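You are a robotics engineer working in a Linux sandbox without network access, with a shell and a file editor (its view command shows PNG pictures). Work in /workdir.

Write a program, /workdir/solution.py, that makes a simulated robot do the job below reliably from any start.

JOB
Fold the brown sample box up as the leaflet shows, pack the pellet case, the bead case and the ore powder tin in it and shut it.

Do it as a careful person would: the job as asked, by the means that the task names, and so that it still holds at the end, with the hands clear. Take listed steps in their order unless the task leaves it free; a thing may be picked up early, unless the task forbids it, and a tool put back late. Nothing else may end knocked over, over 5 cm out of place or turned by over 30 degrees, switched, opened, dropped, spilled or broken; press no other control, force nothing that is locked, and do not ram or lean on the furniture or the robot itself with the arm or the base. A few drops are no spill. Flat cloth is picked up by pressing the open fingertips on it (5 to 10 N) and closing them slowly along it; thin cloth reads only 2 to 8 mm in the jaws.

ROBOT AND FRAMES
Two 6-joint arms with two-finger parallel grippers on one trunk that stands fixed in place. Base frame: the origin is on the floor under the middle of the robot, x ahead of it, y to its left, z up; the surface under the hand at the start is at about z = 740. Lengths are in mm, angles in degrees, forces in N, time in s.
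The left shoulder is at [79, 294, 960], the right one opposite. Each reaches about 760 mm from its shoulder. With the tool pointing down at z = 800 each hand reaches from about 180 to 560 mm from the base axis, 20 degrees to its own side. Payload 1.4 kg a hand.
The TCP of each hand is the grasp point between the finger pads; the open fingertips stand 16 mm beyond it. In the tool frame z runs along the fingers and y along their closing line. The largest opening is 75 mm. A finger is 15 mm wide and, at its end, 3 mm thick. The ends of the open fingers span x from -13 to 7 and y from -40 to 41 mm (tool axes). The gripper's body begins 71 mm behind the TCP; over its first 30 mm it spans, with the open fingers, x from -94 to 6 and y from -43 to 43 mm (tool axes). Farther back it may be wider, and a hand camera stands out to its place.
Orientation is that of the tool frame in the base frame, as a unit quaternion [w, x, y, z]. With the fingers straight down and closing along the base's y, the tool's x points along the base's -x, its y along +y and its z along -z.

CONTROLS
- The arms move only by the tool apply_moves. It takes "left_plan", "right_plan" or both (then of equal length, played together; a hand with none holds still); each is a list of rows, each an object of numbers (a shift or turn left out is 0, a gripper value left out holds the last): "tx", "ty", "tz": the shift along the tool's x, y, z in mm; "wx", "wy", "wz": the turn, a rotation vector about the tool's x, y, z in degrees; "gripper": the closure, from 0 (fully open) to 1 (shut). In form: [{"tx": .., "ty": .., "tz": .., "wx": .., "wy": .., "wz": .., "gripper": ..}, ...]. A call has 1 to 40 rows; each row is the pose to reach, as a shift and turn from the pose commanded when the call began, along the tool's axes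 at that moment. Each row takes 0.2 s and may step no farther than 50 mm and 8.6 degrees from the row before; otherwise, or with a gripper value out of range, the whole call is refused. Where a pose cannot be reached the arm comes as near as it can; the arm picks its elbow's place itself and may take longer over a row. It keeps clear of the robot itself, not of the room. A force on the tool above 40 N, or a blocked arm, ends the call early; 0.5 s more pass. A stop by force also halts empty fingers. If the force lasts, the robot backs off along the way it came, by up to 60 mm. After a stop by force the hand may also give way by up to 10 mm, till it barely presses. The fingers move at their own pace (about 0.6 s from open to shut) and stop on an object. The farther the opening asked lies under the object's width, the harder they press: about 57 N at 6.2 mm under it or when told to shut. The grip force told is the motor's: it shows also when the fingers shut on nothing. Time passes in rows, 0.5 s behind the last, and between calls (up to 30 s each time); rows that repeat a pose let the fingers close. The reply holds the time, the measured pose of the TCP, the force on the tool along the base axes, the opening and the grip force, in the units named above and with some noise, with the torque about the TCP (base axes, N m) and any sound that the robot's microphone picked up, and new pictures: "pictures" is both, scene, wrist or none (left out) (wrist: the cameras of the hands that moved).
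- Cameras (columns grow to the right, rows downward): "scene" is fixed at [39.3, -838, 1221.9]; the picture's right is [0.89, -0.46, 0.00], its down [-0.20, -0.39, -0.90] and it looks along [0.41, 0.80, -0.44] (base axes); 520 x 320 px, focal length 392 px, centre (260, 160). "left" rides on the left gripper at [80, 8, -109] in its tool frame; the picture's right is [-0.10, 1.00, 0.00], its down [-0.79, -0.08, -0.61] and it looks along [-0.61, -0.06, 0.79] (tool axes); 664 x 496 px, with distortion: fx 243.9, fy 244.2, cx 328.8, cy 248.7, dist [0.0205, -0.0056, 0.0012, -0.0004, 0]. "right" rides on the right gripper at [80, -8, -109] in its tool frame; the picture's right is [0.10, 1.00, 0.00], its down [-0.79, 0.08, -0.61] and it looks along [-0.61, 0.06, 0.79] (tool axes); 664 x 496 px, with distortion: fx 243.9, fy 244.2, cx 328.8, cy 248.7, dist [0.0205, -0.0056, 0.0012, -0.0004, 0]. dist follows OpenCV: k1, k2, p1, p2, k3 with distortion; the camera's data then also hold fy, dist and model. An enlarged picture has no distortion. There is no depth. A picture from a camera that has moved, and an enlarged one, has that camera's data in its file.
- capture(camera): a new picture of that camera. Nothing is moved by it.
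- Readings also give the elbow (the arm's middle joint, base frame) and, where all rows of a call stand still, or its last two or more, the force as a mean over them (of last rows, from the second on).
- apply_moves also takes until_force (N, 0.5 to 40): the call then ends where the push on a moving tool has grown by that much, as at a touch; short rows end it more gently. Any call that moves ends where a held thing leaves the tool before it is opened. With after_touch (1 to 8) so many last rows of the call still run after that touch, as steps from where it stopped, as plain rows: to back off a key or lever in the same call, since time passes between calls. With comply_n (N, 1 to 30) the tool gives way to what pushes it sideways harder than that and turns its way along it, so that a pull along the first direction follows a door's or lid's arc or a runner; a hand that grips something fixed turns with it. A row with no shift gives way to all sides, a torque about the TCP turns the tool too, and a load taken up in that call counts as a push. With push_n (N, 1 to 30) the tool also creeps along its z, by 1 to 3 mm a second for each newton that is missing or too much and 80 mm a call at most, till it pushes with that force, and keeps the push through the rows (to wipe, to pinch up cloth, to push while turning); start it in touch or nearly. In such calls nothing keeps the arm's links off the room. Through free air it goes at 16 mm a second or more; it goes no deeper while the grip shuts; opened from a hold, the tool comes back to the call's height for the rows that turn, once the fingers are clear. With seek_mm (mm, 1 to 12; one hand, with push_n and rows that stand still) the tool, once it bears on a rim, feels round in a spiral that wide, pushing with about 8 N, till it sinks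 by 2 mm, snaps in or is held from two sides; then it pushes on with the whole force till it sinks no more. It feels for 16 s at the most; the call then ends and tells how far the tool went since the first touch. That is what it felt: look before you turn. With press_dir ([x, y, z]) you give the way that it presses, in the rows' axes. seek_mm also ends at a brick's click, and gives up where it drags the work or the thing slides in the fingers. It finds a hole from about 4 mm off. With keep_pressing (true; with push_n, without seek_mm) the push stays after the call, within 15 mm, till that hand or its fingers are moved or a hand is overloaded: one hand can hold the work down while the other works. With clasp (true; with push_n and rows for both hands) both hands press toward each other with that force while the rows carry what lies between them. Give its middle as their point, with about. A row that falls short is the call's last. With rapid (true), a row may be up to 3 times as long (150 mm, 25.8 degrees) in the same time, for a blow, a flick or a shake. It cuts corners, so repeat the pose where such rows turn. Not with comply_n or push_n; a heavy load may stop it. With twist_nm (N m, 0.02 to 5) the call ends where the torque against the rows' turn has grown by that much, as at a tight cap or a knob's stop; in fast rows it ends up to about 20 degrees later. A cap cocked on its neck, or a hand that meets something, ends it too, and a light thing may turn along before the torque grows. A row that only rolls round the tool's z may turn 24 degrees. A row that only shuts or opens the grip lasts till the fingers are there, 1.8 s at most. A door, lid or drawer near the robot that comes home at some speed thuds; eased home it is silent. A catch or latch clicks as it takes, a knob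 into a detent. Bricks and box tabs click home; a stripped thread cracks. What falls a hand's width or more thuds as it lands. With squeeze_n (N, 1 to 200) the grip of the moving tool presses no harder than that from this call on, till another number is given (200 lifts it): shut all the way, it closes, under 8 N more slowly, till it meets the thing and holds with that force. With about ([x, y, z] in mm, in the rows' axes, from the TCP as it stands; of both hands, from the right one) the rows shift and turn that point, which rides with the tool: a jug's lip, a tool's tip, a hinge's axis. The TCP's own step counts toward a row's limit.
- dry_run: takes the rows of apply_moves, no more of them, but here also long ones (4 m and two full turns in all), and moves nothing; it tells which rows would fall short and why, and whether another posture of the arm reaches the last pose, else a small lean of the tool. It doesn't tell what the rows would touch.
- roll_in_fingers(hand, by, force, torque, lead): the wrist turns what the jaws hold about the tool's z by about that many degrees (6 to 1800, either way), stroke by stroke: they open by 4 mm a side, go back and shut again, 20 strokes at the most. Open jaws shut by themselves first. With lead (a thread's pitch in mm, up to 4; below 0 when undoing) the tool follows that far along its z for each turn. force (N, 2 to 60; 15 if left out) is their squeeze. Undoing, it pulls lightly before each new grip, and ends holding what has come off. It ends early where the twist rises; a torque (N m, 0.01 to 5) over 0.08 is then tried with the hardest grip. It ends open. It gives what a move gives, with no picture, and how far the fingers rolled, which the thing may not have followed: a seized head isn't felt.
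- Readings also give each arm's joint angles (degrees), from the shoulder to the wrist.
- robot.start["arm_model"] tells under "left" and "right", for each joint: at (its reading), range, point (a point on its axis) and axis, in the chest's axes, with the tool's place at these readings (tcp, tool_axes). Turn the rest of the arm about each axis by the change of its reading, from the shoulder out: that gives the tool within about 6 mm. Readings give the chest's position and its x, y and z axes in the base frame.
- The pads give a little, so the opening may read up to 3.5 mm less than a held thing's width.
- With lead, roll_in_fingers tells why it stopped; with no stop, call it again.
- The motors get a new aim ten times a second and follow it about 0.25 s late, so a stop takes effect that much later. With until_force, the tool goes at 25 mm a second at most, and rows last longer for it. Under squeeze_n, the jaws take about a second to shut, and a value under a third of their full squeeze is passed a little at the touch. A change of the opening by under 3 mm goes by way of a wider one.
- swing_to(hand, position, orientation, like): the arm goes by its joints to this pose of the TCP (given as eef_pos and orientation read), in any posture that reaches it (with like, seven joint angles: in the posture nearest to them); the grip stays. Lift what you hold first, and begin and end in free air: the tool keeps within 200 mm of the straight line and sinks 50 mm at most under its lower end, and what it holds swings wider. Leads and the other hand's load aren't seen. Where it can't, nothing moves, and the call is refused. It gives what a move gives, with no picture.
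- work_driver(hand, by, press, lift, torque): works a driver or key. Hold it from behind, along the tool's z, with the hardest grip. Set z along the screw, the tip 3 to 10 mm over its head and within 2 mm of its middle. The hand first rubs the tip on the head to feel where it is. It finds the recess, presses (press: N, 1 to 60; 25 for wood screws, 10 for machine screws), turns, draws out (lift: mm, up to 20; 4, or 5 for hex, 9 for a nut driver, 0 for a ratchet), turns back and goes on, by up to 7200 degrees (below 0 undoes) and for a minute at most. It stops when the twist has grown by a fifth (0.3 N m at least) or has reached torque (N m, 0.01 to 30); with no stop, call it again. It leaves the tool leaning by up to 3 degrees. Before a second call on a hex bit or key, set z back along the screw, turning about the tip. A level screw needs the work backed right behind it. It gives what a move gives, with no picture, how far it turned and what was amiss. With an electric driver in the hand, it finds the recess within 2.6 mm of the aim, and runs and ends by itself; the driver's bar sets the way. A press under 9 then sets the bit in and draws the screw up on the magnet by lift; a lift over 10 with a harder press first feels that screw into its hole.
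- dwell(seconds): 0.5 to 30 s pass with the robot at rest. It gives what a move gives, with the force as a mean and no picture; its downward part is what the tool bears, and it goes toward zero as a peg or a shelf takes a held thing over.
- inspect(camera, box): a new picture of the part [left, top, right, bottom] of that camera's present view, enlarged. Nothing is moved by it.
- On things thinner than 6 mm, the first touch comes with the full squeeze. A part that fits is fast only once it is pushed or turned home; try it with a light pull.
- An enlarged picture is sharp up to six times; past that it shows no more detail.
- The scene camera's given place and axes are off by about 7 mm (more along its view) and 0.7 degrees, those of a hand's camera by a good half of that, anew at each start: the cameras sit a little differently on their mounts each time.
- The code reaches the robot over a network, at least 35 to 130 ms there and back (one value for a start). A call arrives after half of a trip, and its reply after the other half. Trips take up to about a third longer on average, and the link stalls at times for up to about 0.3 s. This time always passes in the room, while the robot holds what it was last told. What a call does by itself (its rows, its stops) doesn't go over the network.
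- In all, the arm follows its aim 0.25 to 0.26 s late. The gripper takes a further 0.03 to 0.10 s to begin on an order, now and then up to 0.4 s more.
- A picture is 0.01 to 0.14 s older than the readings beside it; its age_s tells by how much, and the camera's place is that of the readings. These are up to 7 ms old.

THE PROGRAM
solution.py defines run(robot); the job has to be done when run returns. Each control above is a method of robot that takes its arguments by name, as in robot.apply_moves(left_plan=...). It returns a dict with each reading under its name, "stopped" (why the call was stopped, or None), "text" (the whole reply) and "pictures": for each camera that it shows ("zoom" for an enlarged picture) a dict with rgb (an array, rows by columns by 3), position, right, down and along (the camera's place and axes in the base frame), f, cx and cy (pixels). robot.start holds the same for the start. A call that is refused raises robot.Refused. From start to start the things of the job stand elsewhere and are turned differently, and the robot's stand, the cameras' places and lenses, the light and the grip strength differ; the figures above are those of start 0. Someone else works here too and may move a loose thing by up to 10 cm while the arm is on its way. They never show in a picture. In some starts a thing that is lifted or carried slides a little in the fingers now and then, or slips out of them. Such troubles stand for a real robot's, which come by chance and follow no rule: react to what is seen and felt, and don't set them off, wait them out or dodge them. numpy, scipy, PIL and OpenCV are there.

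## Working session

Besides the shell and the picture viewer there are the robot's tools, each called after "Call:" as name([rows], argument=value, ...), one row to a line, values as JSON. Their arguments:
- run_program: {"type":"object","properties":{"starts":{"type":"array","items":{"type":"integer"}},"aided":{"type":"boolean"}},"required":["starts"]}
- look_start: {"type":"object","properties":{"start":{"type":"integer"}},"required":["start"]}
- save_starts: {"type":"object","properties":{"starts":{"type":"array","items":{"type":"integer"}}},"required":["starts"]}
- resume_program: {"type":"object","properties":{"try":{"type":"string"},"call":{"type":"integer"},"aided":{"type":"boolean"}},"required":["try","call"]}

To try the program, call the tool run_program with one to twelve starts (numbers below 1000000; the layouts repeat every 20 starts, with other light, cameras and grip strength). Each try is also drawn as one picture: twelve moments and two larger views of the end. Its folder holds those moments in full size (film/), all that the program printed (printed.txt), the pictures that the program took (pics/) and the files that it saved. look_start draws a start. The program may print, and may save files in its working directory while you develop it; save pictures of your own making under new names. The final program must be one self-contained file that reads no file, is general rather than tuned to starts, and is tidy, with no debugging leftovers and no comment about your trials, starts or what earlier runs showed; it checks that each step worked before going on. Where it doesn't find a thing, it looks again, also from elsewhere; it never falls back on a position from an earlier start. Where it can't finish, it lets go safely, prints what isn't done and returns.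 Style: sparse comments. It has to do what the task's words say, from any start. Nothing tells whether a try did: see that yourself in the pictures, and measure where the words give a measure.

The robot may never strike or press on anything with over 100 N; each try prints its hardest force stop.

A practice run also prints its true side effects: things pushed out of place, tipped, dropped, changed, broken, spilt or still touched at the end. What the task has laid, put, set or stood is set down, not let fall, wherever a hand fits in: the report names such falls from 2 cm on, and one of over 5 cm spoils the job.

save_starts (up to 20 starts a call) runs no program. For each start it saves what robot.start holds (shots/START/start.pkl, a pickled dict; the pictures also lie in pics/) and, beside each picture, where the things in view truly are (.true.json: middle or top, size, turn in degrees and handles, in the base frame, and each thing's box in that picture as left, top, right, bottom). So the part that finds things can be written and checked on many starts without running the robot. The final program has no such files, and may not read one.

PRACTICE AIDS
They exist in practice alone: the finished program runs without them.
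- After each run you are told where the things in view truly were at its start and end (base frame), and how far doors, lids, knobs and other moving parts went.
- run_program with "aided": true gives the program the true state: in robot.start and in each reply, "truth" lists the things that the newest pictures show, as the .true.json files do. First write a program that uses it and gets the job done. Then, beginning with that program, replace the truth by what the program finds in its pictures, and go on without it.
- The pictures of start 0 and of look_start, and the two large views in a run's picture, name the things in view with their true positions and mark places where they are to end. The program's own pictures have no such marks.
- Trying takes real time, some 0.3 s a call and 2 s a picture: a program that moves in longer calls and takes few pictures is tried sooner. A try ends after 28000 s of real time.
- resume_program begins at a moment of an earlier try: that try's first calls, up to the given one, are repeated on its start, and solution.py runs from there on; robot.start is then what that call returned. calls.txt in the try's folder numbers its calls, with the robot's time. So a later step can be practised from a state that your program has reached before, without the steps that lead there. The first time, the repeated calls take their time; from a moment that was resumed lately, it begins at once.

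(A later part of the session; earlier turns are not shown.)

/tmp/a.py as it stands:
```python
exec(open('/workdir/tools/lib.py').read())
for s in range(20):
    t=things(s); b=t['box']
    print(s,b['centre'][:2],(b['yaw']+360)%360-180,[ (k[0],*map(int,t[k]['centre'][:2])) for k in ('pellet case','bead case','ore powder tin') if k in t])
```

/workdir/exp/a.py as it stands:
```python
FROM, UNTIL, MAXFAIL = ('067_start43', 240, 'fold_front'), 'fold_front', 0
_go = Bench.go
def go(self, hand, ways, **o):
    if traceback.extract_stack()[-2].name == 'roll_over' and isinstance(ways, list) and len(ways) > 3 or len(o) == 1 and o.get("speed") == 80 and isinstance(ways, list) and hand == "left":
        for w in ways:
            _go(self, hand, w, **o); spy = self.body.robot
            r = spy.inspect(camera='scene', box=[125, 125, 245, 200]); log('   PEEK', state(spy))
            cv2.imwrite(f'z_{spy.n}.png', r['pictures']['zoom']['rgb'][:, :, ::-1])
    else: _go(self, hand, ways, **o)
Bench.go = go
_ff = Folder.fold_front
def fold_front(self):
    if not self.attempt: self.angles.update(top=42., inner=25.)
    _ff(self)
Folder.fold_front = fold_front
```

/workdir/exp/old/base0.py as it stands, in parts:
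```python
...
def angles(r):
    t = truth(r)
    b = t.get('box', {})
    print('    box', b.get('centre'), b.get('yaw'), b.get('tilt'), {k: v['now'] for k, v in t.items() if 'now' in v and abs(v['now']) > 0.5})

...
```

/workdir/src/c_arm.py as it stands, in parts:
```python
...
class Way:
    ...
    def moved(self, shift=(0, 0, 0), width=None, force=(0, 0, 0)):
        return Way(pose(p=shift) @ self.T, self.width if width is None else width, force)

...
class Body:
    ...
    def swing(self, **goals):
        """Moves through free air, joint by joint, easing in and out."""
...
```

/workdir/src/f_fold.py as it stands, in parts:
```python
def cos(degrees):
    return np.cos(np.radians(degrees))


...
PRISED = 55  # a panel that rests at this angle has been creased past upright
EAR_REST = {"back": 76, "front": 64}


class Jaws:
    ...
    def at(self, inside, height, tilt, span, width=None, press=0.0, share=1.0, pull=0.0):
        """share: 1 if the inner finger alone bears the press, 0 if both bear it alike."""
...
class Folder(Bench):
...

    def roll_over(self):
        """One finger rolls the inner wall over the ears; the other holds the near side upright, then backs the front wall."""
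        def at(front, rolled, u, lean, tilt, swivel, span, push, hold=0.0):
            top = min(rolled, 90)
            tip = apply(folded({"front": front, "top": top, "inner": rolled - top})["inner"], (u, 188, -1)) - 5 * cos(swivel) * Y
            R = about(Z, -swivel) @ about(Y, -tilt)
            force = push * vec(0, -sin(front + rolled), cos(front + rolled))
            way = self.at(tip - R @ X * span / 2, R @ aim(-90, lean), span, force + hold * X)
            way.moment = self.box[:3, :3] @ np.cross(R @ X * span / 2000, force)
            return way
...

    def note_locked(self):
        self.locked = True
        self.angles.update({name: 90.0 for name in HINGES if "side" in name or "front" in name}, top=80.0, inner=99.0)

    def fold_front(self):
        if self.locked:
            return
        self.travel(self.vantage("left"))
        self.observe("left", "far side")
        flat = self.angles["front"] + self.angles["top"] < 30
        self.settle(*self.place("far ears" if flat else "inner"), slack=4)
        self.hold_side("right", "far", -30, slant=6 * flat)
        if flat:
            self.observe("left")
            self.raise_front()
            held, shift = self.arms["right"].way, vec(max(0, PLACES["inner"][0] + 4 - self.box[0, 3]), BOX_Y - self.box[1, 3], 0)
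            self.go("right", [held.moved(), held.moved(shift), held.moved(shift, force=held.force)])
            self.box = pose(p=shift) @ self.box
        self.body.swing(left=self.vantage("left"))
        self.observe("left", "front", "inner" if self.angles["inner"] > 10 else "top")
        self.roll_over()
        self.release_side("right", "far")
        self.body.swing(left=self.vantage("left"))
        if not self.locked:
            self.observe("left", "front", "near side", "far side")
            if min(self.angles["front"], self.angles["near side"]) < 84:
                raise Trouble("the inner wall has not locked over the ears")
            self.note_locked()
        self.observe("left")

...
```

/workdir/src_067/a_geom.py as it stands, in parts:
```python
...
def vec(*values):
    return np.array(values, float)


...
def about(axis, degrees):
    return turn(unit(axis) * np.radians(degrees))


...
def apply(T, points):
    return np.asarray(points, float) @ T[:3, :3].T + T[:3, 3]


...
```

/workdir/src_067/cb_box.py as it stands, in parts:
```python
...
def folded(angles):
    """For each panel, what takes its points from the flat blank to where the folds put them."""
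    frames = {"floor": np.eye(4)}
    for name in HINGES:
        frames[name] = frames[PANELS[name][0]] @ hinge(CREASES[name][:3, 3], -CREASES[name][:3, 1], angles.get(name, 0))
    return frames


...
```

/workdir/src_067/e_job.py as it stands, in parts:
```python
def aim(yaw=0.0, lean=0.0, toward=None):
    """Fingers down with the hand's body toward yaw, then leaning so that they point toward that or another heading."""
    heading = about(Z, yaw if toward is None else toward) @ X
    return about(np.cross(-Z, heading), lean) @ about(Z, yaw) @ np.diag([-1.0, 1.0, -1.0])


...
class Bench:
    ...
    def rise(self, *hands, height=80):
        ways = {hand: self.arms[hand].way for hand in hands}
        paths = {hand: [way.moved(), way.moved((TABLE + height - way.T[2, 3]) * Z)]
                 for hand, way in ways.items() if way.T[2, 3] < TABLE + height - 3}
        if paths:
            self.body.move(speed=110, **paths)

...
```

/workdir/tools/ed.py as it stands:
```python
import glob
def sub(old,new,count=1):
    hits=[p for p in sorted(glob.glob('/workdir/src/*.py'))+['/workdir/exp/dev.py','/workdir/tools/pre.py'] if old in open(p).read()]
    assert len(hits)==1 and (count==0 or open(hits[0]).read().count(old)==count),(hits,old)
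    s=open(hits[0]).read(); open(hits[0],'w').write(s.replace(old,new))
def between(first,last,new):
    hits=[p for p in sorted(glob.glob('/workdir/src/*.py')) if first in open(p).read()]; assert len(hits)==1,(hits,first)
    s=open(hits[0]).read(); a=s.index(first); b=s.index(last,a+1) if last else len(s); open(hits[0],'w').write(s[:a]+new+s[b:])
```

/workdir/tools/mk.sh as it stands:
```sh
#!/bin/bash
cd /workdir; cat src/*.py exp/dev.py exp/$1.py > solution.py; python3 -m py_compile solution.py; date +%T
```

Call:
resume_program(try="067_start43", call=240, aided=true)

```text
start 43: the program ran to its end; ended at 535 s after 55 calls; force stops 0; side effects: none; picture: runs/072_start43/film.png
truly, at the start (base frame, mm): brown sample box middle [512.0, -112.0, 741.0], turned 178.0 degrees; pellet case middle [517.0, 240.0, 749.0], turned 109.0 degrees; brown sample box inside top [512.0, -113.0, 743.0], turned 178.0 degrees; bead case middle [412.0, 196.0, 749.0], turned 153.0 degrees; ore powder tin middle [668.0, 239.0, 749.0], turned 126.0 degrees; brown sample box right side middle [402.0, -108.0, 741.0], turned to -0.0 degrees (shut 90.0, open 0.0); brown sample box right back ear middle [398.0, -223.0, 741.0], turned to 0.0 degrees (shut 90.0, open 0.0); brown sample box right front ear middle [405.0, 7.0, 741.0], turned to -0.0 degrees (shut 90.0, open 0.0); brown sample box inner wall middle [518.0, 63.0, 741.0], turned to -0.0 degrees (shut 90.0, open 0.0); brown sample box back wall middle [508.0, -227.0, 741.0], turned to -0.0 degrees (shut 90.0, open 0.0); brown sample box wall top middle [517.0, 34.0, 741.0], turned to -0.0 degrees (shut 90.0, open 0.0); brown sample box right lid wing middle [405.0, -338.0, 741.0], turned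 to 0.0 degrees (shut 90.0, open 0.0); brown sample box front wall middle [516.0, 4.0, 741.0], turned to -0.0 degrees (shut 90.0, open 0.0); brown sample box lid middle [505.0, -338.0, 741.0], turned to 0.0 degrees (shut 90.0, open 0.0); brown sample box left side middle [623.0, -115.0, 741.0], turned to -0.0 degrees (shut 90.0, open 0.0); brown sample box left back ear middle [619.0, -230.0, 741.0], turned to 0.0 degrees (shut 90.0, open 0.0)
truly, at the end (base frame, mm): brown sample box middle [382.0, -72.0, 741.0], turned -177.0 degrees; pellet case middle [517.0, 240.0, 749.0], turned 109.0 degrees; brown sample box inside top [382.0, -73.0, 743.0], turned -177.0 degrees; bead case middle [412.0, 196.0, 749.0], turned 153.0 degrees; ore powder tin middle [668.0, 239.0, 749.0], turned 126.0 degrees; brown sample box left side middle [473.0, -67.0, 767.0], turned to 74.5 degrees (shut 90.0, open 0.0); brown sample box left back ear middle [452.0, -164.0, 774.0], turned to 69.1 degrees (shut 90.0, open 0.0); brown sample box inner wall middle [377.0, 27.0, 801.0], turned to 64.1 degrees (shut 90.0, open 0.0); brown sample box wall top middle [376.0, 50.0, 786.0], turned to 38.6 degrees (shut 90.0, open 0.0); brown sample box right front ear middle [314.0, 16.0, 775.0], turned to 79.9 degrees (shut 90.0, open 0.0); brown sample box back wall middle [388.0, -187.0, 742.0], turned to 0.0 degrees (shut 90.0, open 0.0); brown sample box left front ear middle [441.0, 23.0, 775.0], turned to 77.9 degrees (shut 90.0, open 0.0); brown sample box front wall middle [377.0, 34.0, 762.0], turned to 51.3 degrees (shut 90.0, open 0.0); brown sample box right side middle [291.0, -77.0, 767.0], turned to 73.1 degrees (shut 90.0, open 0.0); brown sample box right back ear middle [323.0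, -162.0, 775.0], turned to 87.9 degrees (shut 90.0, open 0.0); brown sample box left lid wing middle [495.0, -296.0, 742.0], turned to 0.4 degrees (shut 90.0, open 0.0)
truly, parts that move: brown sample box right side turns from 90 (shut) to 0 (open) degrees: -0 at the start, -0 to 92.1 on the way, 73.1 at the end; brown sample box right back ear turns from 90 (shut) to 0 (open) degrees: 0 at the start, 0 to 88 on the way, 87.9 at the end; brown sample box right front ear turns from 90 (shut) to 0 (open) degrees: -0 at the start, -0 to 108.1 on the way, 79.9 at the end; brown sample box inner wall turns from 90 (shut) to 0 (open) degrees: -0 at the start, -0 to 115.4 on the way, 64.1 at the end; brown sample box back wall turns from 90 (shut) to 0 (open) degrees: -0 at the start, -0 to 0.1 on the way, 0 at the end; brown sample box wall top turns from 90 (shut) to 0 (open) degrees: -0 at the start, -0 to 72.7 on the way, 38.6 at the end; brown sample box right lid wing turns from 90 (shut) to 0 (open) degrees: 0 at the start, 0 to 0 on the way, 0 at the end; brown sample box front wall turns from 90 (shut) to 0 (open) degrees: -0 at the start, -0 to 91 on the way, 51.3 at the end
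```

```bash
cd /workdir && grep -E "uncurl|roll_over|PEEK|fold_front:|PRINT" runs/072_start43/all.txt | cut -c1-130 | sed -n 8,44p
```

```text
   PEEK box 380,-71,3 t0 front=53 top=56 inner=34 FS=90 FFE=88 FBE=69 NS=70 NFE=76 NBE=88
#256 t474 roll_over:1319 l [-76.9  79.6  58.9] e [-1.1  1.6  0. ] r0 F [-0.  0.  1.] w 74.1 g 0 ft [-2.  4.  2.]
   PEEK box 380,-71,3 t0 front=60 top=56 inner=34 FS=90 FFE=88 FBE=69 NS=69 NFE=83 NBE=88
#258 t475 roll_over:1321 l [-56.5  67.8  51.9] e [0.3 0.5 0.1] r0 F [2. 0. 1.] w 64.2 g 0 ft [-3.  3.  1.]
   PEEK box 380,-71,3 t0 front=62 top=64 inner=39 FS=90 FFE=88 FBE=69 NS=90 NFE=88 NBE=88
#260 t476 roll_over:1321 l [-57.1  65.7  46.9] e [-0.5 -0.7  1.7] r1 F [ 2.  0. -6.] w 60.1 g 0 ft [-5.  2.  3.]
   PEEK box 380,-71,3 t0 front=61 top=73 inner=43 FS=90 FFE=88 FBE=69 NS=90 NFE=88 NBE=88
#262 t478 roll_over:1321 l [-59.6  68.6  56.1] e [ 7.  -3.   1.6] r2 F [-2.  0. -3.] w 74.2 g 1 ft [-2.  3.  4.]
   PEEK box 380,-71,3 t0 front=63 top=70 inner=43 FS=90 FFE=88 FBE=69 NS=89 NFE=90 NBE=88
#264 t480 roll_over:1321 l [-51.8  88.9  54.9] e [ 4.4 -5.2  0.5] r1 F [-1.  1. -4.] w 74.2 g 0 ft [0. 1. 1.]
   PEEK box 380,-71,3 t0 front=66 top=70 inner=44 FS=90 FFE=88 FBE=69 NS=89 NFE=93 NBE=88
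#266 t482 roll_over:1321 l [-36.8  99.7  54.1] e [ 0.9 -6.9 -0.3] r5 F [ 0.  1. -3.] w 74.2 g 0 ft [ 0. -1.  2.]
   PEEK box 380,-71,3 t0 front=67 top=70 inner=46 FS=90 FFE=88 FBE=69 NS=90 NFE=94 NBE=88
#268 t484 roll_over:1321 l [-37.7 100.5  41.8] e [-0.6 -3.5  1.2] r7 F [ 0. -0. -4.] w 74.2 g 1 ft [ 3. -3.  1.]
   PEEK box 380,-71,3 t0 front=62 top=70 inner=46 FS=90 FFE=88 FBE=69 NS=90 NFE=88 NBE=88
#270 t485 roll_over:1321 l [-35.1  80.8  40.8] e [-1.6  8.6 -4.3] r6 F [-0. -0. -2.] w 56.2 g 0 ft [-1.  3.  3.]
   PEEK box 380,-71,3 t0 front=77 top=69 inner=45 FS=90 FFE=89 FBE=69 NS=92 NFE=106 NBE=88
#272 t486 roll_over:1321 l [-32.8  80.2  46.3] e [-0.1 10.2 12.7] r5 F [ 1.  1. -9.] w 46.8 g 3 ft [-5.  4. 10.]
   PEEK box 380,-71,3 t0 front=83 top=53 inner=62 FS=90 FFE=89 FBE=69 NS=92 NFE=108 NBE=88
#274 t487 roll_over:1321 l [-32.1  80.1  48.8] e [-4.1  6.5 22.6] r4 F [  3.   3. -12.] w 39.8 g 12 ft [-5.  0. 12.]
   PEEK box 380,-71,3 t0 front=86 top=35 inner=82 FS=90 FFE=89 FBE=69 NS=92 NFE=108 NBE=88
#276 t489 roll_over:1324 l [-34.8  76.7  48.7] e [-13.6  -3.2  29.6] r3 F [  5.   1. -25.] w 33.1 g 19 ft [-7.  1. 24.]
#277 t491 roll_over:1325 l [-34.7  76.5  49.2] e [-15.2  -4.7  33.2] r3 F [  6.   1. -20.] w 26.2 g 59 ft [-8.  3. 20.]
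#278 t493 roll_over:1326 l [-36.5  79.7  44.7] e [-17.   -1.5  28.6] r3 F [  5.   1. -33.] w 27.1 g 12 ft [-7.  2. 31.]
#279 t500 roll_over:1327 l [-32.1  79.4  39.2] e [-12.6  -1.8  23.1] r4 F [  5.   1. -14.] w 30.1 g 4 ft [-4. -1. 16.]
#280 t502 roll_over:1324 l [-31.8  81.   39. ] e [-10.7   1.1  19.9] r4 F [  3.   0. -19.] w 30.0 g 3 ft [-2. -0. 17.]
#281 t504 roll_over:1325 l [-34.7  84.7  38.5] e [-15.2   3.5  22.4] r3 F [  5.   1. -14.] w 12.6 g 60 ft [-7.  4. 16.]
#282 t506 roll_over:1326 l [-34.7  85.6  39.2] e [-15.3   4.4  23.2] r4 F [  4.   1. -28.] w 14.2 g 9 ft [-4.  2. 28.]
#283 t509 roll_over:1327 l [-31.   80.   38.9] e [-11.5  -1.2  22.8] r4 F [  4.   1. -13.] w 30.1 g 2 ft [-5.  1. 13.]
#284 t511 roll_over:1324 l [-31.   82.5  38.8] e [-9.9  2.6 19.6] r4 F [  3.   0. -19.] w 30.1 g 2 ft [-2. -1. 20.]
#285 t513 roll_over:1325 l [-33.8  83.   39.2] e [-14.4   1.8  23.2] r3 F [  5.   1. -14.] w 12.4 g 59 ft [-7.  4. 15.]
#286 t515 roll_over:1326 l [-34.5  84.2  39.3] e [-15.    3.   23.2] r3 F [  4.   1. -28.] w 14.2 g 10 ft [-4.  1. 29.]
#287 t519 roll_over:1327 l [-30.4  79.2  38.7] e [-10.9  -2.   22.7] r4 F [  4.   1. -13.] w 31.0 g 3 ft [-4.  2. 14.]
#288 t520 roll_over:1331 l [-24.4  76.3  24.9] e [-4.9 -4.9  8.8] r4 F [ 2.  1. -7.] w 44.2 g 1 ft [-1. -1.  4.]
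#292 t533 fold_front:1356 l [-13.2  59.6 150.1] e [-3.2 -0.4  0.1] r0 F [0. 0. 0.] w 0.8 g 0 ft [-1.  1.  0.]
#294 t534 fold_front:1358 l [396.  -88.4   0.8] e [ 14.  -16.4  -2.2]  s0.93 d1.2 front=52(51) inner=25(64) FS=74(74) FBE=87(69) N
   #295 run:1656 PEEK box 382,-72,3 t0 front=51 top=39 inner=64 FS=74 FFE=78 FBE=69 NS=73 NFE=80 NBE=88
```

```bash
cd /workdir && PYTHONPATH=tools python3 - <<'E'
from ed import *
between('    def roll_over(self):','    def note_locked(self):','''    def on_inner_wall(self, front, rolled, u, lean, tilt, swivel, span, push, hold=0.0, yaw=-90):
        """One fingertip on the inner wall; the other toward the near side, or swivelled toward the front wall."""
        frame = folded({"front": front, "top": min(rolled, 90), "inner": max(0, rolled - 90)})["inner"]
        tip, force = apply(frame, (u, 188, -1)) - 5 * cos(swivel) * Y, push * frame[:3, 2]
        R = about(Z, -swivel) @ about(Y, -tilt)
        way = self.at(tip - R @ X * span / 2, R @ aim(yaw, lean), span, force + hold * X)
        way.moment = self.box[:3, :3] @ np.cross(R @ X * span / 2000, force)
        return way

    def roll_over(self):
        """One finger rolls the inner wall over the ears; the other holds the near side upright, then backs the front wall."""
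        front, rolled = self.angles["front"], self.angles["top"] + self.angles["inner"]
        u = min(-42, -30 - 35 * cos(self.angles["near side"]))
        raising = [(front, rolled, u, 45, 18, 0, 74, 0), ((front + 90) / 2, rolled + 13, u, 36, 23, 0, 74, 1.5),
                   (90, max(52, rolled + 15), u, 26, 23, 0, 74, 2.5), (90, max(64, rolled + 15), u, 22, 24, 0, 74, 3)]
        rolling = [(90, 72, -28, 18, 26, 0, 64, 3.2, 3), (90, 88, -28, 12, 16, 0, 60, 3.5, 2.5), (90, 108, -28, 6, 4, 0, 60, 4.5, 2.5),
                   (90, 122, -30, 4, 0, 8, 74, 4.5), (90, 126, -30, 2, 0, 45, 74, 4.5), (90, 130, -28, 0, 0, 78, 60, 4.5),
                   (90, 140, -24, 0, 0, 78, 38, 4)]
        outside = self.on_inner_wall(*raising[0]).moved(32 * self.box[:3, 1])
        self.body.swing(left=outside.moved(45 * Z))
        self.go("left", [outside] + [self.on_inner_wall(*stage) for stage in raising], speed=80)
        self.angles.update(SPRUNG_FRONT)
        self.go("left", [self.on_inner_wall(*stage) for stage in rolling], speed=70)
        self.press_tabs(-90)

    def roll_curled(self):
        """For a wall that has sprung back: one finger holds the front wall up, the other rights the near side, then rolls."""
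        def backing(u, v, swivel, tilt, span, hold, push):
            R = about(Z, swivel) @ about(Y, tilt)
            return self.at(vec(u, v, 34 + tilt / 4) - R @ X * span / 2, R @ aim(-90), span, (hold, -push, 0))
        u, v = -40 - 52 * cos(self.angles["near side"]), 105 + 56 * cos(self.angles["front"])
        raising = [(u, v, 45, 0, 74, 0, 0), (u, 120, 45, 0, 74, 0, 1), (-42, 116, 45, 0, 62, 3, 1), (-36, 95, 25, 0, 55, 2.5, 3.5),
                   (-36, 95, 25, 0, 74, 0, 3), (-34, 95, 25, 22, 74, 0, 3), (-30, 92, 90, 22, 74, 0, 3)]
        rolling = [(90, 78, -30, 0, 22, 90, 50, 0), (90, 120, -28, 0, -10, 90, 44, 3), (90, 140, -24, 0, -5, 84, 34, 4)]
        self.body.swing(left=backing(*raising[0]).moved(75 * Z))
        self.angles.update(SPRUNG_FRONT)
        self.go("left", [backing(*stage) for stage in raising] + [self.on_inner_wall(*stage, yaw=90) for stage in rolling], speed=70)
        self.press_tabs(90)

    def press_tabs(self, yaw):
        deep = self.on_inner_wall(90, 158, -18, 0, 0, 78, 30, 0, yaw=yaw)
        pinch, clicks = self.on_inner_wall(90, 172, -18, 0, 0, 78, 14, 0, yaw=yaw).moved(width=0), self.body.clicks
        for press in (6, 10, 12):
            self.go("left", [deep, deep.moved(force=-press * Z)], hold=1)
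            self.go("left", pinch, hold=5, squeeze_n=200)
            self.go("left", pinch.moved(force=-14 * Z), hold=2, squeeze_n=8)
            self.go("left", [pinch, pinch.moved(width=20), pinch.moved(width=30)], hold=1)
            if self.body.clicks >= clicks + 2:
                self.note_locked()
                break
        self.go("left", pinch.moved(width=44), hold=1)
        self.rise("left", height=100)

''')
sub('''EAR_REST = {"back": 76, "front": 64}
''','''EAR_REST = {"back": 76, "front": 64}
SPRUNG_FRONT = {"front": 50.0, "top": 42.0, "inner": 25.0}  # how the rolled wall springs back unless its tabs catch
''')
sub('''        self.roll_over()
''','''        if self.angles["top"] + self.angles["inner"] < 58:
            self.roll_over()
        else:
            self.roll_curled()
''')
E
sed -i "s/.name == 'roll_over' and isinstance(ways, list) and len(ways) > 3 or.*:/.name.startswith('roll_') and isinstance(ways, list):/" exp/a.py; tools/mk.sh a
```

```text
09:45:36
```

Call:
resume_program(try="067_start43", call=240, aided=true)

```text
start 43: the program ran to its end; ended at 521 s after 51 calls; force stops 0; side effects: none; picture: runs/073_start43/film.png
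truly, at the start (base frame, mm): brown sample box middle [512.0, -112.0, 741.0], turned 178.0 degrees; pellet case middle [517.0, 240.0, 749.0], turned 109.0 degrees; brown sample box inside top [512.0, -113.0, 743.0], turned 178.0 degrees; bead case middle [412.0, 196.0, 749.0], turned 153.0 degrees; ore powder tin middle [668.0, 239.0, 749.0], turned 126.0 degrees; brown sample box right side middle [402.0, -108.0, 741.0], turned to -0.0 degrees (shut 90.0, open 0.0); brown sample box right back ear middle [398.0, -223.0, 741.0], turned to 0.0 degrees (shut 90.0, open 0.0); brown sample box right front ear middle [405.0, 7.0, 741.0], turned to -0.0 degrees (shut 90.0, open 0.0); brown sample box inner wall middle [518.0, 63.0, 741.0], turned to -0.0 degrees (shut 90.0, open 0.0); brown sample box back wall middle [508.0, -227.0, 741.0], turned to -0.0 degrees (shut 90.0, open 0.0); brown sample box wall top middle [517.0, 34.0, 741.0], turned to -0.0 degrees (shut 90.0, open 0.0); brown sample box right lid wing middle [405.0, -338.0, 741.0], turned to 0.0 degrees (shut 90.0, open 0.0); brown sample box front wall middle [516.0, 4.0, 741.0], turned to -0.0 degrees (shut 90.0, open 0.0); brown sample box lid middle [505.0, -338.0, 741.0], turned to 0.0 degrees (shut 90.0, open 0.0); brown sample box left side middle [623.0, -115.0, 741.0], turned to -0.0 degrees (shut 90.0, open 0.0); brown sample box left back ear middle [619.0, -230.0, 741.0], turned to 0.0 degrees (shut 90.0, open 0.0)
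truly, at the end (base frame, mm): brown sample box middle [378.0, -66.0, 741.0], turned -176.0 degrees; pellet case middle [517.0, 240.0, 749.0], turned 109.0 degrees; brown sample box inside top [378.0, -67.0, 743.0], turned -176.0 degrees; bead case middle [412.0, 196.0, 749.0], turned 153.0 degrees; ore powder tin middle [668.0, 239.0, 749.0], turned 126.0 degrees; brown sample box left back ear middle [449.0, -157.0, 775.0], turned to 69.2 degrees (shut 90.0, open 0.0); brown sample box left side middle [469.0, -60.0, 767.0], turned to 73.9 degrees (shut 90.0, open 0.0); brown sample box inner wall middle [372.0, 35.0, 803.0], turned to 73.6 degrees (shut 90.0, open 0.0); brown sample box wall top middle [370.0, 57.0, 787.0], turned to 25.5 degrees (shut 90.0, open 0.0); brown sample box back wall middle [385.0, -181.0, 742.0], turned to 0.0 degrees (shut 90.0, open 0.0); brown sample box right front ear middle [306.0, 23.0, 776.0], turned to 75.8 degrees (shut 90.0, open 0.0); brown sample box front wall middle [371.0, 40.0, 762.0], turned to 51.7 degrees (shut 90.0, open 0.0); brown sample box left front ear middle [436.0, 30.0, 775.0], turned to 77.3 degrees (shut 90.0, open 0.0); brown sample box right side middle [285.0, -71.0, 767.0], turned to 70.1 degrees (shut 90.0, open 0.0); brown sample box right back ear middle [318.0, -156.0, 776.0], turned to 87.7 degrees (shut 90.0, open 0.0); brown sample box left lid wing middle [492.0, -289.0, 742.0], turned to 1.2 degrees (shut 90.0, open 0.0)
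truly, parts that move: brown sample box right side turns from 90 (shut) to 0 (open) degrees: -0 at the start, -0 to 89.4 on the way, 70.1 at the end; brown sample box right back ear turns from 90 (shut) to 0 (open) degrees: 0 at the start, 0 to 88 on the way, 87.7 at the end; brown sample box right front ear turns from 90 (shut) to 0 (open) degrees: -0 at the start, -0 to 96.1 on the way, 75.8 at the end; brown sample box inner wall turns from 90 (shut) to 0 (open) degrees: -0 at the start, -0 to 132.4 on the way, 73.6 at the end; brown sample box back wall turns from 90 (shut) to 0 (open) degrees: -0 at the start, -0 to 0.3 on the way, 0 at the end; brown sample box wall top turns from 90 (shut) to 0 (open) degrees: -0 at the start, -4.1 to 60 on the way, 25.5 at the end; brown sample box right lid wing turns from 90 (shut) to 0 (open) degrees: 0 at the start, 0 to 0 on the way, 0 at the end; brown sample box front wall turns from 90 (shut) to 0 (open) degrees: -0 at the start, -0 to 90.5 on the way, 51.7 at the end
```

```bash
cd /workdir && grep -E "roll_|press_t|PEEK|fold_front:|PRINT" runs/073_start43/all.txt | cut -c1-130 | sed -n 4,36p
```

```text
#251 t467 roll_curled:1330 l [-80.9 114.3 109. ] e [ 2.3 -0.3 -0. ] r1 F [-0. -0. -1.] w 74.1 g 0 ft [ 3. -1.  0.]
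#252 t469 roll_curled:1332 l [-89.9 114.6  42.1] e [-6.8 -0.   8.1] r2 F [ 0.  1. -5.] w 74.2 g 0 ft [-3.  2.  4.]
   PEEK box 381,-71,2 t0 front=50 top=54 inner=33 FS=90 FFE=87 FBE=69 NS=60 NFE=76 NBE=88
#254 t470 roll_curled:1332 l [-97.9 106.3  38.7] e [-14.8  12.5   4.7] r4 F [ 2. -2. -0.] w 74.2 g 1 ft [-1.  2.  2.]
   PEEK box 381,-71,3 t0 front=51 top=52 inner=32 FS=90 FFE=87 FBE=69 NS=54 NFE=78 NBE=88
#256 t471 roll_curled:1332 l [-77.2 100.3  47.1] e [-13.3   6.2  13.1] r3 F [ 4. -1. -3.] w 62.2 g 0 ft [-6.  5.  5.]
   PEEK box 381,-71,2 t0 front=57 top=55 inner=30 FS=90 FFE=88 FBE=69 NS=82 NFE=83 NBE=88
#258 t473 roll_curled:1332 l [-68.3  87.   49.7] e [-7.4  3.6 15.7] r2 F [ 3. -3. -5.] w 55.2 g 0 ft [-7.  9.  6.]
   PEEK box 381,-71,2 t0 front=87 top=56 inner=25 FS=90 FFE=90 FBE=69 NS=86 NFE=89 NBE=88
#260 t474 roll_curled:1332 l [-71.7  80.6  49.5] e [-2.1  1.2 15.5] r1 F [ 1. -3. -5.] w 74.2 g 0 ft [1. 2. 6.]
   PEEK box 382,-71,2 t0 front=90 top=52 inner=25 FS=90 FFE=90 FBE=69 NS=83 NFE=96 NBE=88
#262 t476 roll_curled:1332 l [-70.   78.6  64.8] e [-5.  -2.  11.4] r1 F [ 0. -3. -2.] w 74.2 g 0 ft [0. 1. 3.]
   PEEK box 382,-71,2 t0 front=90 top=52 inner=25 FS=90 FFE=90 FBE=69 NS=83 NFE=96 NBE=88
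#264 t479 roll_curled:1332 l [-39.7  54.1  56.3] e [-9.7 -3.6  3. ] r2 F [ 2. -2.  0.] w 74.4 g 1 ft [ 2. -0. -0.]
   PEEK box 382,-71,2 t0 front=89 top=50 inner=27 FS=90 FFE=90 FBE=69 NS=82 NFE=95 NBE=88
#266 t481 roll_curled:1332 l [-39.7  74.   49.1] e [-9.7  5.4 -8.1] r3 F [2. 0. 4.] w 52.9 g 34 ft [ 2. -1.  0.]
   PEEK box 381,-73,3 t0 front=72 top=-4 inner=108 FS=91 FFE=89 FBE=69 NS=81 NFE=86 NBE=88
#268 t483 roll_curled:1332 l [-43.3  81.8  30.9] e [-15.3  12.1 -10.1] r5 F [ 3.  1. -0.] w 52.4 g 56 ft [-3.  1. -0.]
   PEEK box 383,-72,2 t1 front=83 top=11 inner=112 FS=91 FFE=89 FBE=69 NS=87 NFE=89 NBE=88
#270 t484 roll_curled:1332 l [-33.5  69.2  40.3] e [-7.7 -3.2 12.7] r4 F [ 1.  3. -4.] w 51.8 g 52 ft [ 1. -6.  4.]
   PEEK box 382,-71,3 t0 front=82 top=7 inner=114 FS=91 FFE=89 FBE=69 NS=87 NFE=89 NBE=88
#272 t485 press_tabs:1339 l [-38.8  71.8  38.9] e [-17.7  -8.1  19.8] r8 F [  2.  -0. -10.] w 51.6 g 51 ft [ 0. -2. 12.]
#273 t487 press_tabs:1340 l [-38.5  71.7  39.2] e [-19.1  -9.5  23.2] r8 F [ 2.  0. -7.] w 51.6 g 51 ft [-3. -0.  8.]
#274 t489 press_tabs:1341 l [-26.7  70.3   2.3] e [ -7.2 -10.9 -13.8] r3 F [ 1.  2. -8.] w 49.4 g 5 ft [-2. -0. 10.]
#275 t491 press_tabs:1342 l [-27.4  70.6   2.3] e [ -7.9 -10.6 -13.8] r3 F [1. 3. 5.] w 49.4 g 5 ft [-2. -2. -4.]
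#276 t493 press_tabs:1339 l [-26.3  72.9   2.2] e [ -5.2  -7.  -17. ] r2 F [ 1.  2. -2.] w 49.5 g 5 ft [ 0. -0.  1.]
#277 t496 press_tabs:1340 l [-32.3  73.6   3. ] e [-12.9  -7.6 -13.1] r5 F [2. 2. 5.] w 36.6 g 51 ft [-3. -1. -3.]
#278 t498 press_tabs:1341 l [-27.2  79.2   3.6] e [ -7.8  -2.  -12.5] r2 F [  1.   1. -10.] w 26.6 g 5 ft [-4.  1. 11.]
#279 t500 press_tabs:1342 l [-28.7  82.3   3.8] e [ -9.2   1.1 -12.2] r2 F [1. 1. 3.] w 30.0 g 0 ft [ 0. -0. -1.]
#280 t502 press_tabs:1339 l [-21.4  80.6   4.2] e [ -0.3   0.7 -14.9] r1 F [ 0.  1. -4.] w 30.0 g 1 ft [-1.  0.  3.]
#281 t505 press_tabs:1340 l [-32.4  84.8   3.7] e [-12.9   3.6 -12.4] r5 F [ 2. -1.  6.] w 8.7 g 59 ft [-3.  1. -4.]
#282 t506 press_tabs:1341 l [-29.5  85.7   3.4] e [-10.    4.5 -12.7] r4 F [ 1. -0. -9.] w 10.5 g 10 ft [-3.  1. 10.]
#283 t509 press_tabs:1342 l [-29.4  82.7   4.2] e [ -9.9   1.5 -11.9] r2 F [1. 0. 4.] w 30.3 g 0 ft [-1. -1.  0.]
```

```bash
cd /workdir && PYTHONPATH=tools python3 - <<'E'
from ed import *
between('        def backing(u, v, swivel','        self.press_tabs(90)','''        def backing(tip, swivel, tilt, span, push, hold=0.0, press=0.0):
            R = about(Z, swivel) @ about(Y, tilt)
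            return self.at(tip - R @ X * span / 2, R @ aim(-90), span, (hold, -push, -press))
        u, v = -50 - 52 * cos(self.angles["near side"]), 105 + 56 * cos(self.angles["front"])
        stages = [((u, v, 35), 30, 0, 74, 0), ((u, 120, 37), 45, 0, 74, 1), ((-42, 116, 38), 45, 0, 62, 1, 4),
                  ((-34, 95, 44), 25, -4, 54, 3.5, 4), ((-34, 95, 44), 25, -4, 74, 3), ((-32, 95, 47), 25, 26, 74, 3),
                  ((-28, 92, 47), 90, 26, 74, 3), ((-28, 92, 47), 90, 38, 50, 3), ((-26, 92, 46), 90, 8, 41, 3, 0, 2),
                  ((-24, 92, 44), 94, -15, 38, 2, 0, 3)]
        self.body.swing(left=backing(*stages[0]).moved(75 * Z))
        self.angles.update(SPRUNG_FRONT)
        self.go("left", [backing(*stage) for stage in stages] + [self.on_inner_wall(90, 145, -22, 0, -10, 82, 30, 3, yaw=90)], speed=70)
''')
E
tools/mk.sh a
```

```text
09:49:01
```

Call:
resume_program(try="067_start43", call=240, aided=true)

```text
start 43: the program ran to its end; ended at 523 s after 54 calls; force stops 0; side effects: none; picture: runs/074_start43/film.png
truly, at the start (base frame, mm): brown sample box middle [512.0, -112.0, 741.0], turned 178.0 degrees; pellet case middle [517.0, 240.0, 749.0], turned 109.0 degrees; brown sample box inside top [512.0, -113.0, 743.0], turned 178.0 degrees; bead case middle [412.0, 196.0, 749.0], turned 153.0 degrees; ore powder tin middle [668.0, 239.0, 749.0], turned 126.0 degrees; brown sample box right side middle [402.0, -108.0, 741.0], turned to -0.0 degrees (shut 90.0, open 0.0); brown sample box right back ear middle [398.0, -223.0, 741.0], turned to 0.0 degrees (shut 90.0, open 0.0); brown sample box right front ear middle [405.0, 7.0, 741.0], turned to -0.0 degrees (shut 90.0, open 0.0); brown sample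 box inner wall middle [518.0, 63.0, 741.0], turned to -0.0 degrees (shut 90.0, open 0.0); brown sample box back wall middle [508.0, -227.0, 741.0], turned to -0.0 degrees (shut 90.0, open 0.0); brown sample box wall top middle [517.0, 34.0, 741.0], turned to -0.0 degrees (shut 90.0, open 0.0); brown sample box right lid wing middle [405.0, -338.0, 741.0], turned to 0.0 degrees (shut 90.0, open 0.0); brown sample box front wall middle [516.0, 4.0, 741.0], turned to -0.0 degrees (shut 90.0, open 0.0); brown sample box lid middle [505.0, -338.0, 741.0], turned to 0.0 degrees (shut 90.0, open 0.0); brown sample box left side middle [623.0, -115.0, 741.0], turned to -0.0 degrees (shut 90.0, open 0.0); brown sample box left back ear middle [619.0, -230.0, 741.0], turned to 0.0 degrees (shut 90.0, open 0.0)
truly, at the end (base frame, mm): brown sample box middle [377.0, -68.0, 742.0], turned -177.0 degrees; pellet case middle [517.0, 240.0, 749.0], turned 109.0 degrees; brown sample box inside top [378.0, -70.0, 743.0], turned -177.0 degrees; bead case middle [412.0, 196.0, 749.0], turned 153.0 degrees; ore powder tin middle [668.0, 239.0, 749.0], turned 126.0 degrees; brown sample box left back ear middle [448.0, -161.0, 775.0], turned to 69.2 degrees (shut 90.0, open 0.0); brown sample box left side middle [469.0, -63.0, 767.0], turned to 73.9 degrees (shut 90.0, open 0.0); brown sample box inner wall middle [372.0, 31.0, 806.0], turned to 33.9 degrees (shut 90.0, open 0.0); brown sample box wall top middle [371.0, 52.0, 787.0], turned to 54.5 degrees (shut 90.0, open 0.0); brown sample box right front ear middle [306.0, 21.0, 776.0], turned to 75.8 degrees (shut 90.0, open 0.0); brown sample box back wall middle [384.0, -184.0, 742.0], turned to -0.0 degrees (shut 90.0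, open 0.0); brown sample box front wall middle [372.0, 37.0, 763.0], turned to 51.9 degrees (shut 90.0, open 0.0); brown sample box left front ear middle [436.0, 27.0, 775.0], turned to 77.3 degrees (shut 90.0, open 0.0); brown sample box right side middle [285.0, -74.0, 767.0], turned to 70.1 degrees (shut 90.0, open 0.0); brown sample box right back ear middle [317.0, -159.0, 776.0], turned to 87.8 degrees (shut 90.0, open 0.0); brown sample box left lid wing middle [490.0, -292.0, 742.0], turned to 0.5 degrees (shut 90.0, open 0.0)
truly, parts that move: brown sample box right side turns from 90 (shut) to 0 (open) degrees: -0 at the start, -0 to 92 on the way, 70.1 at the end; brown sample box right back ear turns from 90 (shut) to 0 (open) degrees: 0 at the start, 0 to 88 on the way, 87.8 at the end; brown sample box right front ear turns from 90 (shut) to 0 (open) degrees: -0 at the start, -0 to 118.7 on the way, 75.8 at the end; brown sample box inner wall turns from 90 (shut) to 0 (open) degrees: -0 at the start, -0 to 58.5 on the way, 33.9 at the end; brown sample box back wall turns from 90 (shut) to 0 (open) degrees: -0 at the start, -0 to 0.1 on the way, -0 at the end; brown sample box wall top turns from 90 (shut) to 0 (open) degrees: -0 at the start, -0 to 94.7 on the way, 54.5 at the end; brown sample box right lid wing turns from 90 (shut) to 0 (open) degrees: 0 at the start, 0 to 0 on the way, 0 at the end; brown sample box front wall turns from 90 (shut) to 0 (open) degrees: -0 at the start, -0 to 91.1 on the way, 51.9 at the end
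```

```bash
cd /workdir && grep -E "roll_|press_t|PEEK|fold_front:|PRINT" runs/074_start43/all.txt | cut -c1-130 | sed -n 5,36p
```

```text
#252 t470 roll_curled:1333 l [-100.2  123.1   36.8] e [-1.2  0.6  1.8] r0 F [-0.  0. -3.] w 74.1 g 0 ft [ 0. -0.  1.]
   PEEK box 379,-70,3 t0 front=49 top=54 inner=34 FS=90 FFE=87 FBE=69 NS=70 NFE=76 NBE=88
#254 t471 roll_curled:1333 l [-99.1 100.   40.7] e [-6.   6.2  3.7] r1 F [ 1. -2.  1.] w 74.2 g 0 ft [-2.  4.  1.]
   PEEK box 379,-70,3 t0 front=60 top=54 inner=33 FS=90 FFE=88 FBE=69 NS=70 NFE=77 NBE=88
#256 t472 roll_curled:1333 l [-68.7  98.   44.9] e [-4.8  4.   6.9] r1 F [ 4. -2. -1.] w 62.4 g 1 ft [-8.  5.  2.]
   PEEK box 380,-70,2 t0 front=63 top=56 inner=31 FS=90 FFE=88 FBE=69 NS=92 NFE=89 NBE=88
#259 t475 roll_curled:1333 l [-59.1  86.9  51. ] e [-0.7  3.2  8.9] r2 F [ 4. -3. -3.] w 54.3 g 1 ft [-10.   9.   4.]
   PEEK box 387,-76,3 t0 front=79 top=46 inner=25 FS=92 FFE=89 FBE=69 NS=89 NFE=89 NBE=88
#261 t476 roll_curled:1333 l [-65.8  80.5  50.1] e [1.6 1.1 8.7] r0 F [ 0. -3. -2.] w 74.2 g 1 ft [-1.  3.  3.]
   PEEK box 387,-76,3 t0 front=82 top=46 inner=25 FS=92 FFE=89 FBE=69 NS=74 NFE=94 NBE=88
#263 t477 roll_curled:1333 l [-60.   75.8  67.4] e [ 2.1 -5.2  4.2] r1 F [-1. -2. -2.] w 74.2 g 1 ft [-2.  2.  2.]
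   PEEK box 387,-76,3 t0 front=90 top=44 inner=25 FS=92 FFE=90 FBE=69 NS=75 NFE=107 NBE=88
#265 t481 roll_curled:1333 l [-29.6  48.3  73.2] e [ -1.6 -10.4  10. ] r3 F [ 1. -2. -3.] w 74.2 g 0 ft [2. 2. 4.]
   PEEK box 387,-76,3 t0 front=90 top=44 inner=25 FS=92 FFE=90 FBE=69 NS=75 NFE=107 NBE=88
#267 t482 roll_curled:1333 l [-30.9  60.4  72. ] e [ -2.9 -11.9   9.6] r3 F [ 1. -1. -1.] w 50.4 g 0 ft [1. 2. 3.]
   PEEK box 387,-78,4 t0 front=90 top=44 inner=25 FS=92 FFE=90 FBE=69 NS=75 NFE=107 NBE=88
#269 t484 roll_curled:1333 l [-23.   60.5  63.7] e [  3.  -11.2  14.8] r4 F [-1. -2. -9.] w 41.2 g 0 ft [-6.  8.  8.]
   PEEK box 387,-78,4 t0 front=91 top=42 inner=37 FS=92 FFE=96 FBE=69 NS=76 NFE=110 NBE=88
#271 t486 roll_curled:1333 l [-37.3  72.8  51.8] e [-14.6  -0.9  12.7] r4 F [  1.   0. -12.] w 37.8 g 0 ft [-1.  3.  8.]
   PEEK box 387,-78,4 t0 front=91 top=42 inner=40 FS=92 FFE=105 FBE=69 NS=78 NFE=111 NBE=88
#273 t487 roll_curled:1333 l [-17.3  50.1  68.7] e [  6.8 -22.5  42.2] r7 F [ -2.   5. -14.] w 29.8 g 0 ft [-2. -0. 13.]
   PEEK box 387,-78,4 t0 front=91 top=39 inner=48 FS=92 FFE=101 FBE=69 NS=79 NFE=111 NBE=88
#275 t489 press_tabs:1340 l [-23.2  54.2  62.4] e [ -2.1 -25.7  43.3] r7 F [  1.   1. -18.] w 29.7 g 0 ft [-5.  3. 19.]
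#276 t490 press_tabs:1341 l [-24.4  64.3  60. ] e [ -4.9 -16.9  43.9] r5 F [ -0.   0. -16.] w 0.0 g 46 ft [-3.  2. 16.]
#277 t492 press_tabs:1342 l [-25.7  64.3  55.3] e [ -6.2 -16.9  39.3] r5 F [ -0.  -0. -29.] w 0.0 g 46 ft [-5.  6. 30.]
#278 t495 press_tabs:1343 l [-22.4  57.3  59.3] e [ -3.  -23.9  43.2] r7 F [ -0.   1. -16.] w 29.8 g 0 ft [-1.  2. 17.]
#279 t497 press_tabs:1340 l [-20.8  57.8  58.9] e [  0.3 -22.1  39.7] r6 F [ -0.   1. -23.] w 29.8 g 0 ft [ 0. -0. 22.]
#280 t499 press_tabs:1341 l [-24.3  68.6  56.4] e [ -4.9 -12.6  40.4] r4 F [ -0.  -0. -16.] w 0.0 g 45 ft [-2.  1. 17.]
#281 t501 press_tabs:1342 l [-25.3  68.4  54.1] e [ -5.9 -12.8  38. ] r4 F [ -0.  -1. -29.] w 0.0 g 46 ft [-4.  4. 30.]
#282 t503 press_tabs:1343 l [-21.7  58.5  58.2] e [ -2.2 -22.7  42.2] r6 F [ -0.   1. -16.] w 29.8 g 0 ft [-1. -0. 18.]
#283 t505 press_tabs:1340 l [-20.4  59.4  58.5] e [  0.8 -20.5  39.3] r6 F [ -0.   0. -24.] w 29.8 g 0 ft [-2.  2. 24.]
#284 t507 press_tabs:1341 l [-23.8  69.5  55.1] e [ -4.4 -11.7  39. ] r4 F [ -0.  -0. -14.] w 0.0 g 46 ft [-2.  2. 15.]
```

```bash
cd /workdir && PYTHONPATH=tools python3 - <<'E'
from ed import *
between('        def backing(tip, swivel','        self.body.swing(left=backing','''        def backing(tip, swivel, lean, tilt, span, push, hold=0.0, press=0.0):
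            R = about(Z, swivel) @ about(Y, tilt)
            return self.at(tip - R @ X * span / 2, R @ aim(-90, lean), span, (hold, -push, -press))
        u, v = -40 - 52 * cos(self.angles["near side"]), 105 + 56 * cos(self.angles["front"])
        stages = [((u, v, 35), 25, 28, 0, 74, 0), ((u, 112, 38), 32, 28, -3, 74, 1.5), ((-38, 112, 40), 35, 30, -5, 58, 1.5, 3),
                  ((-34, 94, 46), 15, 34, -8, 54, 3, 3), ((-34, 94, 46), 15, 34, -8, 74, 3), ((-32, 94, 47), 20, 20, 24, 74, 2.5),
                  ((-28, 92, 44), 90, 0, 24, 74, 2), ((-28, 92, 43), 90, 0, 36, 50, 2), ((-26, 92, 42), 90, 0, 8, 41, 2, 0, 2),
                  ((-24, 92, 42), 94, 0, -15, 38, 1.5, 0, 3)]
''')
E
tools/mk.sh a
```

```text
09:52:22
```

Call:
resume_program(try="067_start43", call=240, aided=true)

```text
start 43: the program ran to its end; ended at 489 s after 36 calls; force stops 1, the hardest at 40 N; side effects: sample box inner is still touched; sample box left side is still touched; picture: runs/075_start43/film.png
truly, at the start (base frame, mm): brown sample box middle [512.0, -112.0, 741.0], turned 178.0 degrees; pellet case middle [517.0, 240.0, 749.0], turned 109.0 degrees; brown sample box inside top [512.0, -113.0, 743.0], turned 178.0 degrees; bead case middle [412.0, 196.0, 749.0], turned 153.0 degrees; ore powder tin middle [668.0, 239.0, 749.0], turned 126.0 degrees; brown sample box right side middle [402.0, -108.0, 741.0], turned to -0.0 degrees (shut 90.0, open 0.0); brown sample box right back ear middle [398.0, -223.0, 741.0], turned to 0.0 degrees (shut 90.0, open 0.0); brown sample box right front ear middle [405.0, 7.0, 741.0], turned to -0.0 degrees (shut 90.0, open 0.0); brown sample box inner wall middle [518.0, 63.0, 741.0], turned to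 -0.0 degrees (shut 90.0, open 0.0); brown sample box back wall middle [508.0, -227.0, 741.0], turned to -0.0 degrees (shut 90.0, open 0.0); brown sample box wall top middle [517.0, 34.0, 741.0], turned to -0.0 degrees (shut 90.0, open 0.0); brown sample box right lid wing middle [405.0, -338.0, 741.0], turned to 0.0 degrees (shut 90.0, open 0.0); brown sample box front wall middle [516.0, 4.0, 741.0], turned to -0.0 degrees (shut 90.0, open 0.0); brown sample box lid middle [505.0, -338.0, 741.0], turned to 0.0 degrees (shut 90.0, open 0.0); brown sample box left side middle [623.0, -115.0, 741.0], turned to -0.0 degrees (shut 90.0, open 0.0); brown sample box left back ear middle [619.0, -230.0, 741.0], turned to 0.0 degrees (shut 90.0, open 0.0)
truly, at the end (base frame, mm): brown sample box middle [379.0, -74.0, 741.0], turned -176.0 degrees; pellet case middle [517.0, 240.0, 749.0], turned 109.0 degrees; brown sample box inside top [379.0, -75.0, 743.0], turned -176.0 degrees; bead case middle [412.0, 196.0, 749.0], turned 153.0 degrees; ore powder tin middle [668.0, 239.0, 749.0], turned 126.0 degrees; brown sample box wall top middle [373.0, 20.0, 796.0], turned to 66.0 degrees (shut 90.0, open 0.0); brown sample box inner wall middle [375.0, -9.0, 797.0], turned to 33.5 degrees (shut 90.0, open 0.0); brown sample box left side middle [463.0, -69.0, 768.0], turned to 90.2 degrees (shut 90.0, open 0.0); brown sample box right front ear middle [316.0, 9.0, 771.0], turned to 88.3 degrees (shut 90.0, open 0.0); brown sample box front wall middle [373.0, 19.0, 768.0], turned to 81.3 degrees (shut 90.0, open 0.0); brown sample box left back ear middle [441.0, -166.0, 768.0], turned to 69.1 degrees (shut 90.0, open 0.0); brown sample box left front ear middle [428.0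, 16.0, 768.0], turned to 89.1 degrees (shut 90.0, open 0.0); brown sample box back wall middle [386.0, -189.0, 741.0], turned to 0.0 degrees (shut 90.0, open 0.0); brown sample box right side middle [293.0, -79.0, 768.0], turned to 84.6 degrees (shut 90.0, open 0.0); brown sample box right back ear middle [327.0, -164.0, 771.0], turned to 87.9 degrees (shut 90.0, open 0.0); brown sample box left lid wing middle [493.0, -297.0, 742.0], turned to 0.5 degrees (shut 90.0, open 0.0)
truly, parts that move: brown sample box right side turns from 90 (shut) to 0 (open) degrees: -0 at the start, -0 to 91.9 on the way, 84.6 at the end; brown sample box right back ear turns from 90 (shut) to 0 (open) degrees: 0 at the start, 0 to 88 on the way, 87.9 at the end; brown sample box right front ear turns from 90 (shut) to 0 (open) degrees: -0 at the start, -0 to 94.8 on the way, 88.3 at the end; brown sample box inner wall turns from 90 (shut) to 0 (open) degrees: -0 at the start, -0 to 52 on the way, 33.5 at the end; brown sample box back wall turns from 90 (shut) to 0 (open) degrees: -0 at the start, -0 to 0.1 on the way, 0 at the end; brown sample box wall top turns from 90 (shut) to 0 (open) degrees: -0 at the start, -0 to 66.1 on the way, 66 at the end; brown sample box right lid wing turns from 90 (shut) to 0 (open) degrees: 0 at the start, 0 to 0 on the way, 0 at the end; brown sample box front wall turns from 90 (shut) to 0 (open) degrees: -0 at the start, -0 to 90.5 on the way, 81.3 at the end
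```

```bash
cd /workdir && grep -E "roll_|press_t|PEEK|fold_front:|PRINT" runs/075_start43/all.txt | cut -c1-130 | sed -n 7,34p
```

```text
#254 t471 roll_curled:1333 l [-89.5  96.4  37.8] e [-1.1  4.   1.7] r1 F [ 0. -2. -1.] w 74.2 g 1 ft [-1.  2.  2.]
   PEEK box 380,-71,3 t0 front=66 top=52 inner=32 FS=90 FFE=88 FBE=69 NS=70 NFE=82 NBE=88
#256 t472 roll_curled:1333 l [-63.8  92.1  40.5] e [-2.2 -3.3  3.1] r1 F [ 4. -2. -3.] w 58.3 g 1 ft [-5.  2.  2.]
   PEEK box 380,-71,3 t0 front=73 top=50 inner=31 FS=90 FFE=89 FBE=69 NS=92 NFE=89 NBE=88
#258 t474 roll_curled:1333 l [-59.1  85.2  43.5] e [ 0.8 -1.9  1.3] r1 F [ 3. -3.  0.] w 54.6 g 1 ft [-2.  2. -1.]
   PEEK box 381,-71,2 t1 front=90 top=50 inner=31 FS=91 FFE=90 FBE=69 NS=92 NFE=90 NBE=88
#260 t475 roll_curled:1333 l [-64.8  82.1  45.7] e [ 4.6 -2.4  4.9] r1 F [ 0. -3. -1.] w 73.6 g 0 ft [2. 1. 0.]
   PEEK box 381,-71,2 t0 front=90 top=50 inner=31 FS=90 FFE=90 FBE=69 NS=87 NFE=92 NBE=88
#262 t477 roll_curled:1333 l [-64.   81.6  67.2] e [-0.2 -0.8  5.2] r1 F [-0. -2.  1.] w 73.5 g 0 ft [-5.  5.  2.]
   PEEK box 381,-71,3 t0 front=90 top=50 inner=31 FS=90 FFE=90 FBE=69 NS=87 NFE=92 NBE=88
#264 t480 roll_curled:1333 l [-28.5  54.   70.6] e [-0.5 -4.2 11.5] r2 F [ 0. -3. -4.] w 73.6 g 0 ft [-4.  4.  5.]
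   PEEK box 381,-71,3 t0 front=90 top=50 inner=31 FS=90 FFE=90 FBE=69 NS=86 NFE=92 NBE=88
#266 t481 roll_curled:1333 l [-29.9  65.5  70.3] e [-1.9 -6.3 12.6] r2 F [ 1. -2. -1.] w 49.5 g 0 ft [2. 2. 4.]
   PEEK box 380,-73,3 t0 front=90 top=50 inner=31 FS=90 FFE=90 FBE=69 NS=86 NFE=92 NBE=88
#268 t483 roll_curled:1333 l [-28.8  65.5  58. ] e [-2.8 -6.2 13.2] r2 F [ 0. -1. -6.] w 40.6 g 0 ft [-4.  4.  6.]
   PEEK box 380,-73,3 t0 front=90 top=53 inner=34 FS=90 FFE=90 FBE=69 NS=84 NFE=94 NBE=88
#270 t485 roll_curled:1333 l [-35.9  75.3  40.7] e [-13.2   1.6   3.7] r2 F [ 2. -1. -5.] w 38.5 g 2 ft [-3.  4.  4.]
   PEEK box 380,-73,3 t0 front=90 top=59 inner=52 FS=90 FFE=90 FBE=69 NS=85 NFE=95 NBE=88
#272 t486 roll_curled:1333 l [-21.8  71.3  54.4] e [ 2.2 -1.3 27.9] r2 F [-1.  2. -8.] w 29.8 g 2 ft [-2. -1.  7.]
   PEEK box 380,-73,3 t0 front=86 top=66 inner=52 FS=90 FFE=89 FBE=69 NS=86 NFE=89 NBE=88
#274 t488 press_tabs:1340 l [-25.3  76.6  54.6] e [-4.2 -3.3 35.5] r2 F [  0.  -1. -15.] w 29.8 g 1 ft [-3.  4. 17.]
#275 t489 press_tabs:1341 l [-31.2  80.6  59.2] e [0. 0. 0.] r0 F [0. 0. 0.] w 0.0 g 45 ft [-2.  1.  2.]
   #276 run:1675 PEEK box 379,-74,4 t0 front=81 top=66 inner=34 FS=90 FFE=89 FBE=69 NS=85 NFE=88 NBE=88
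```

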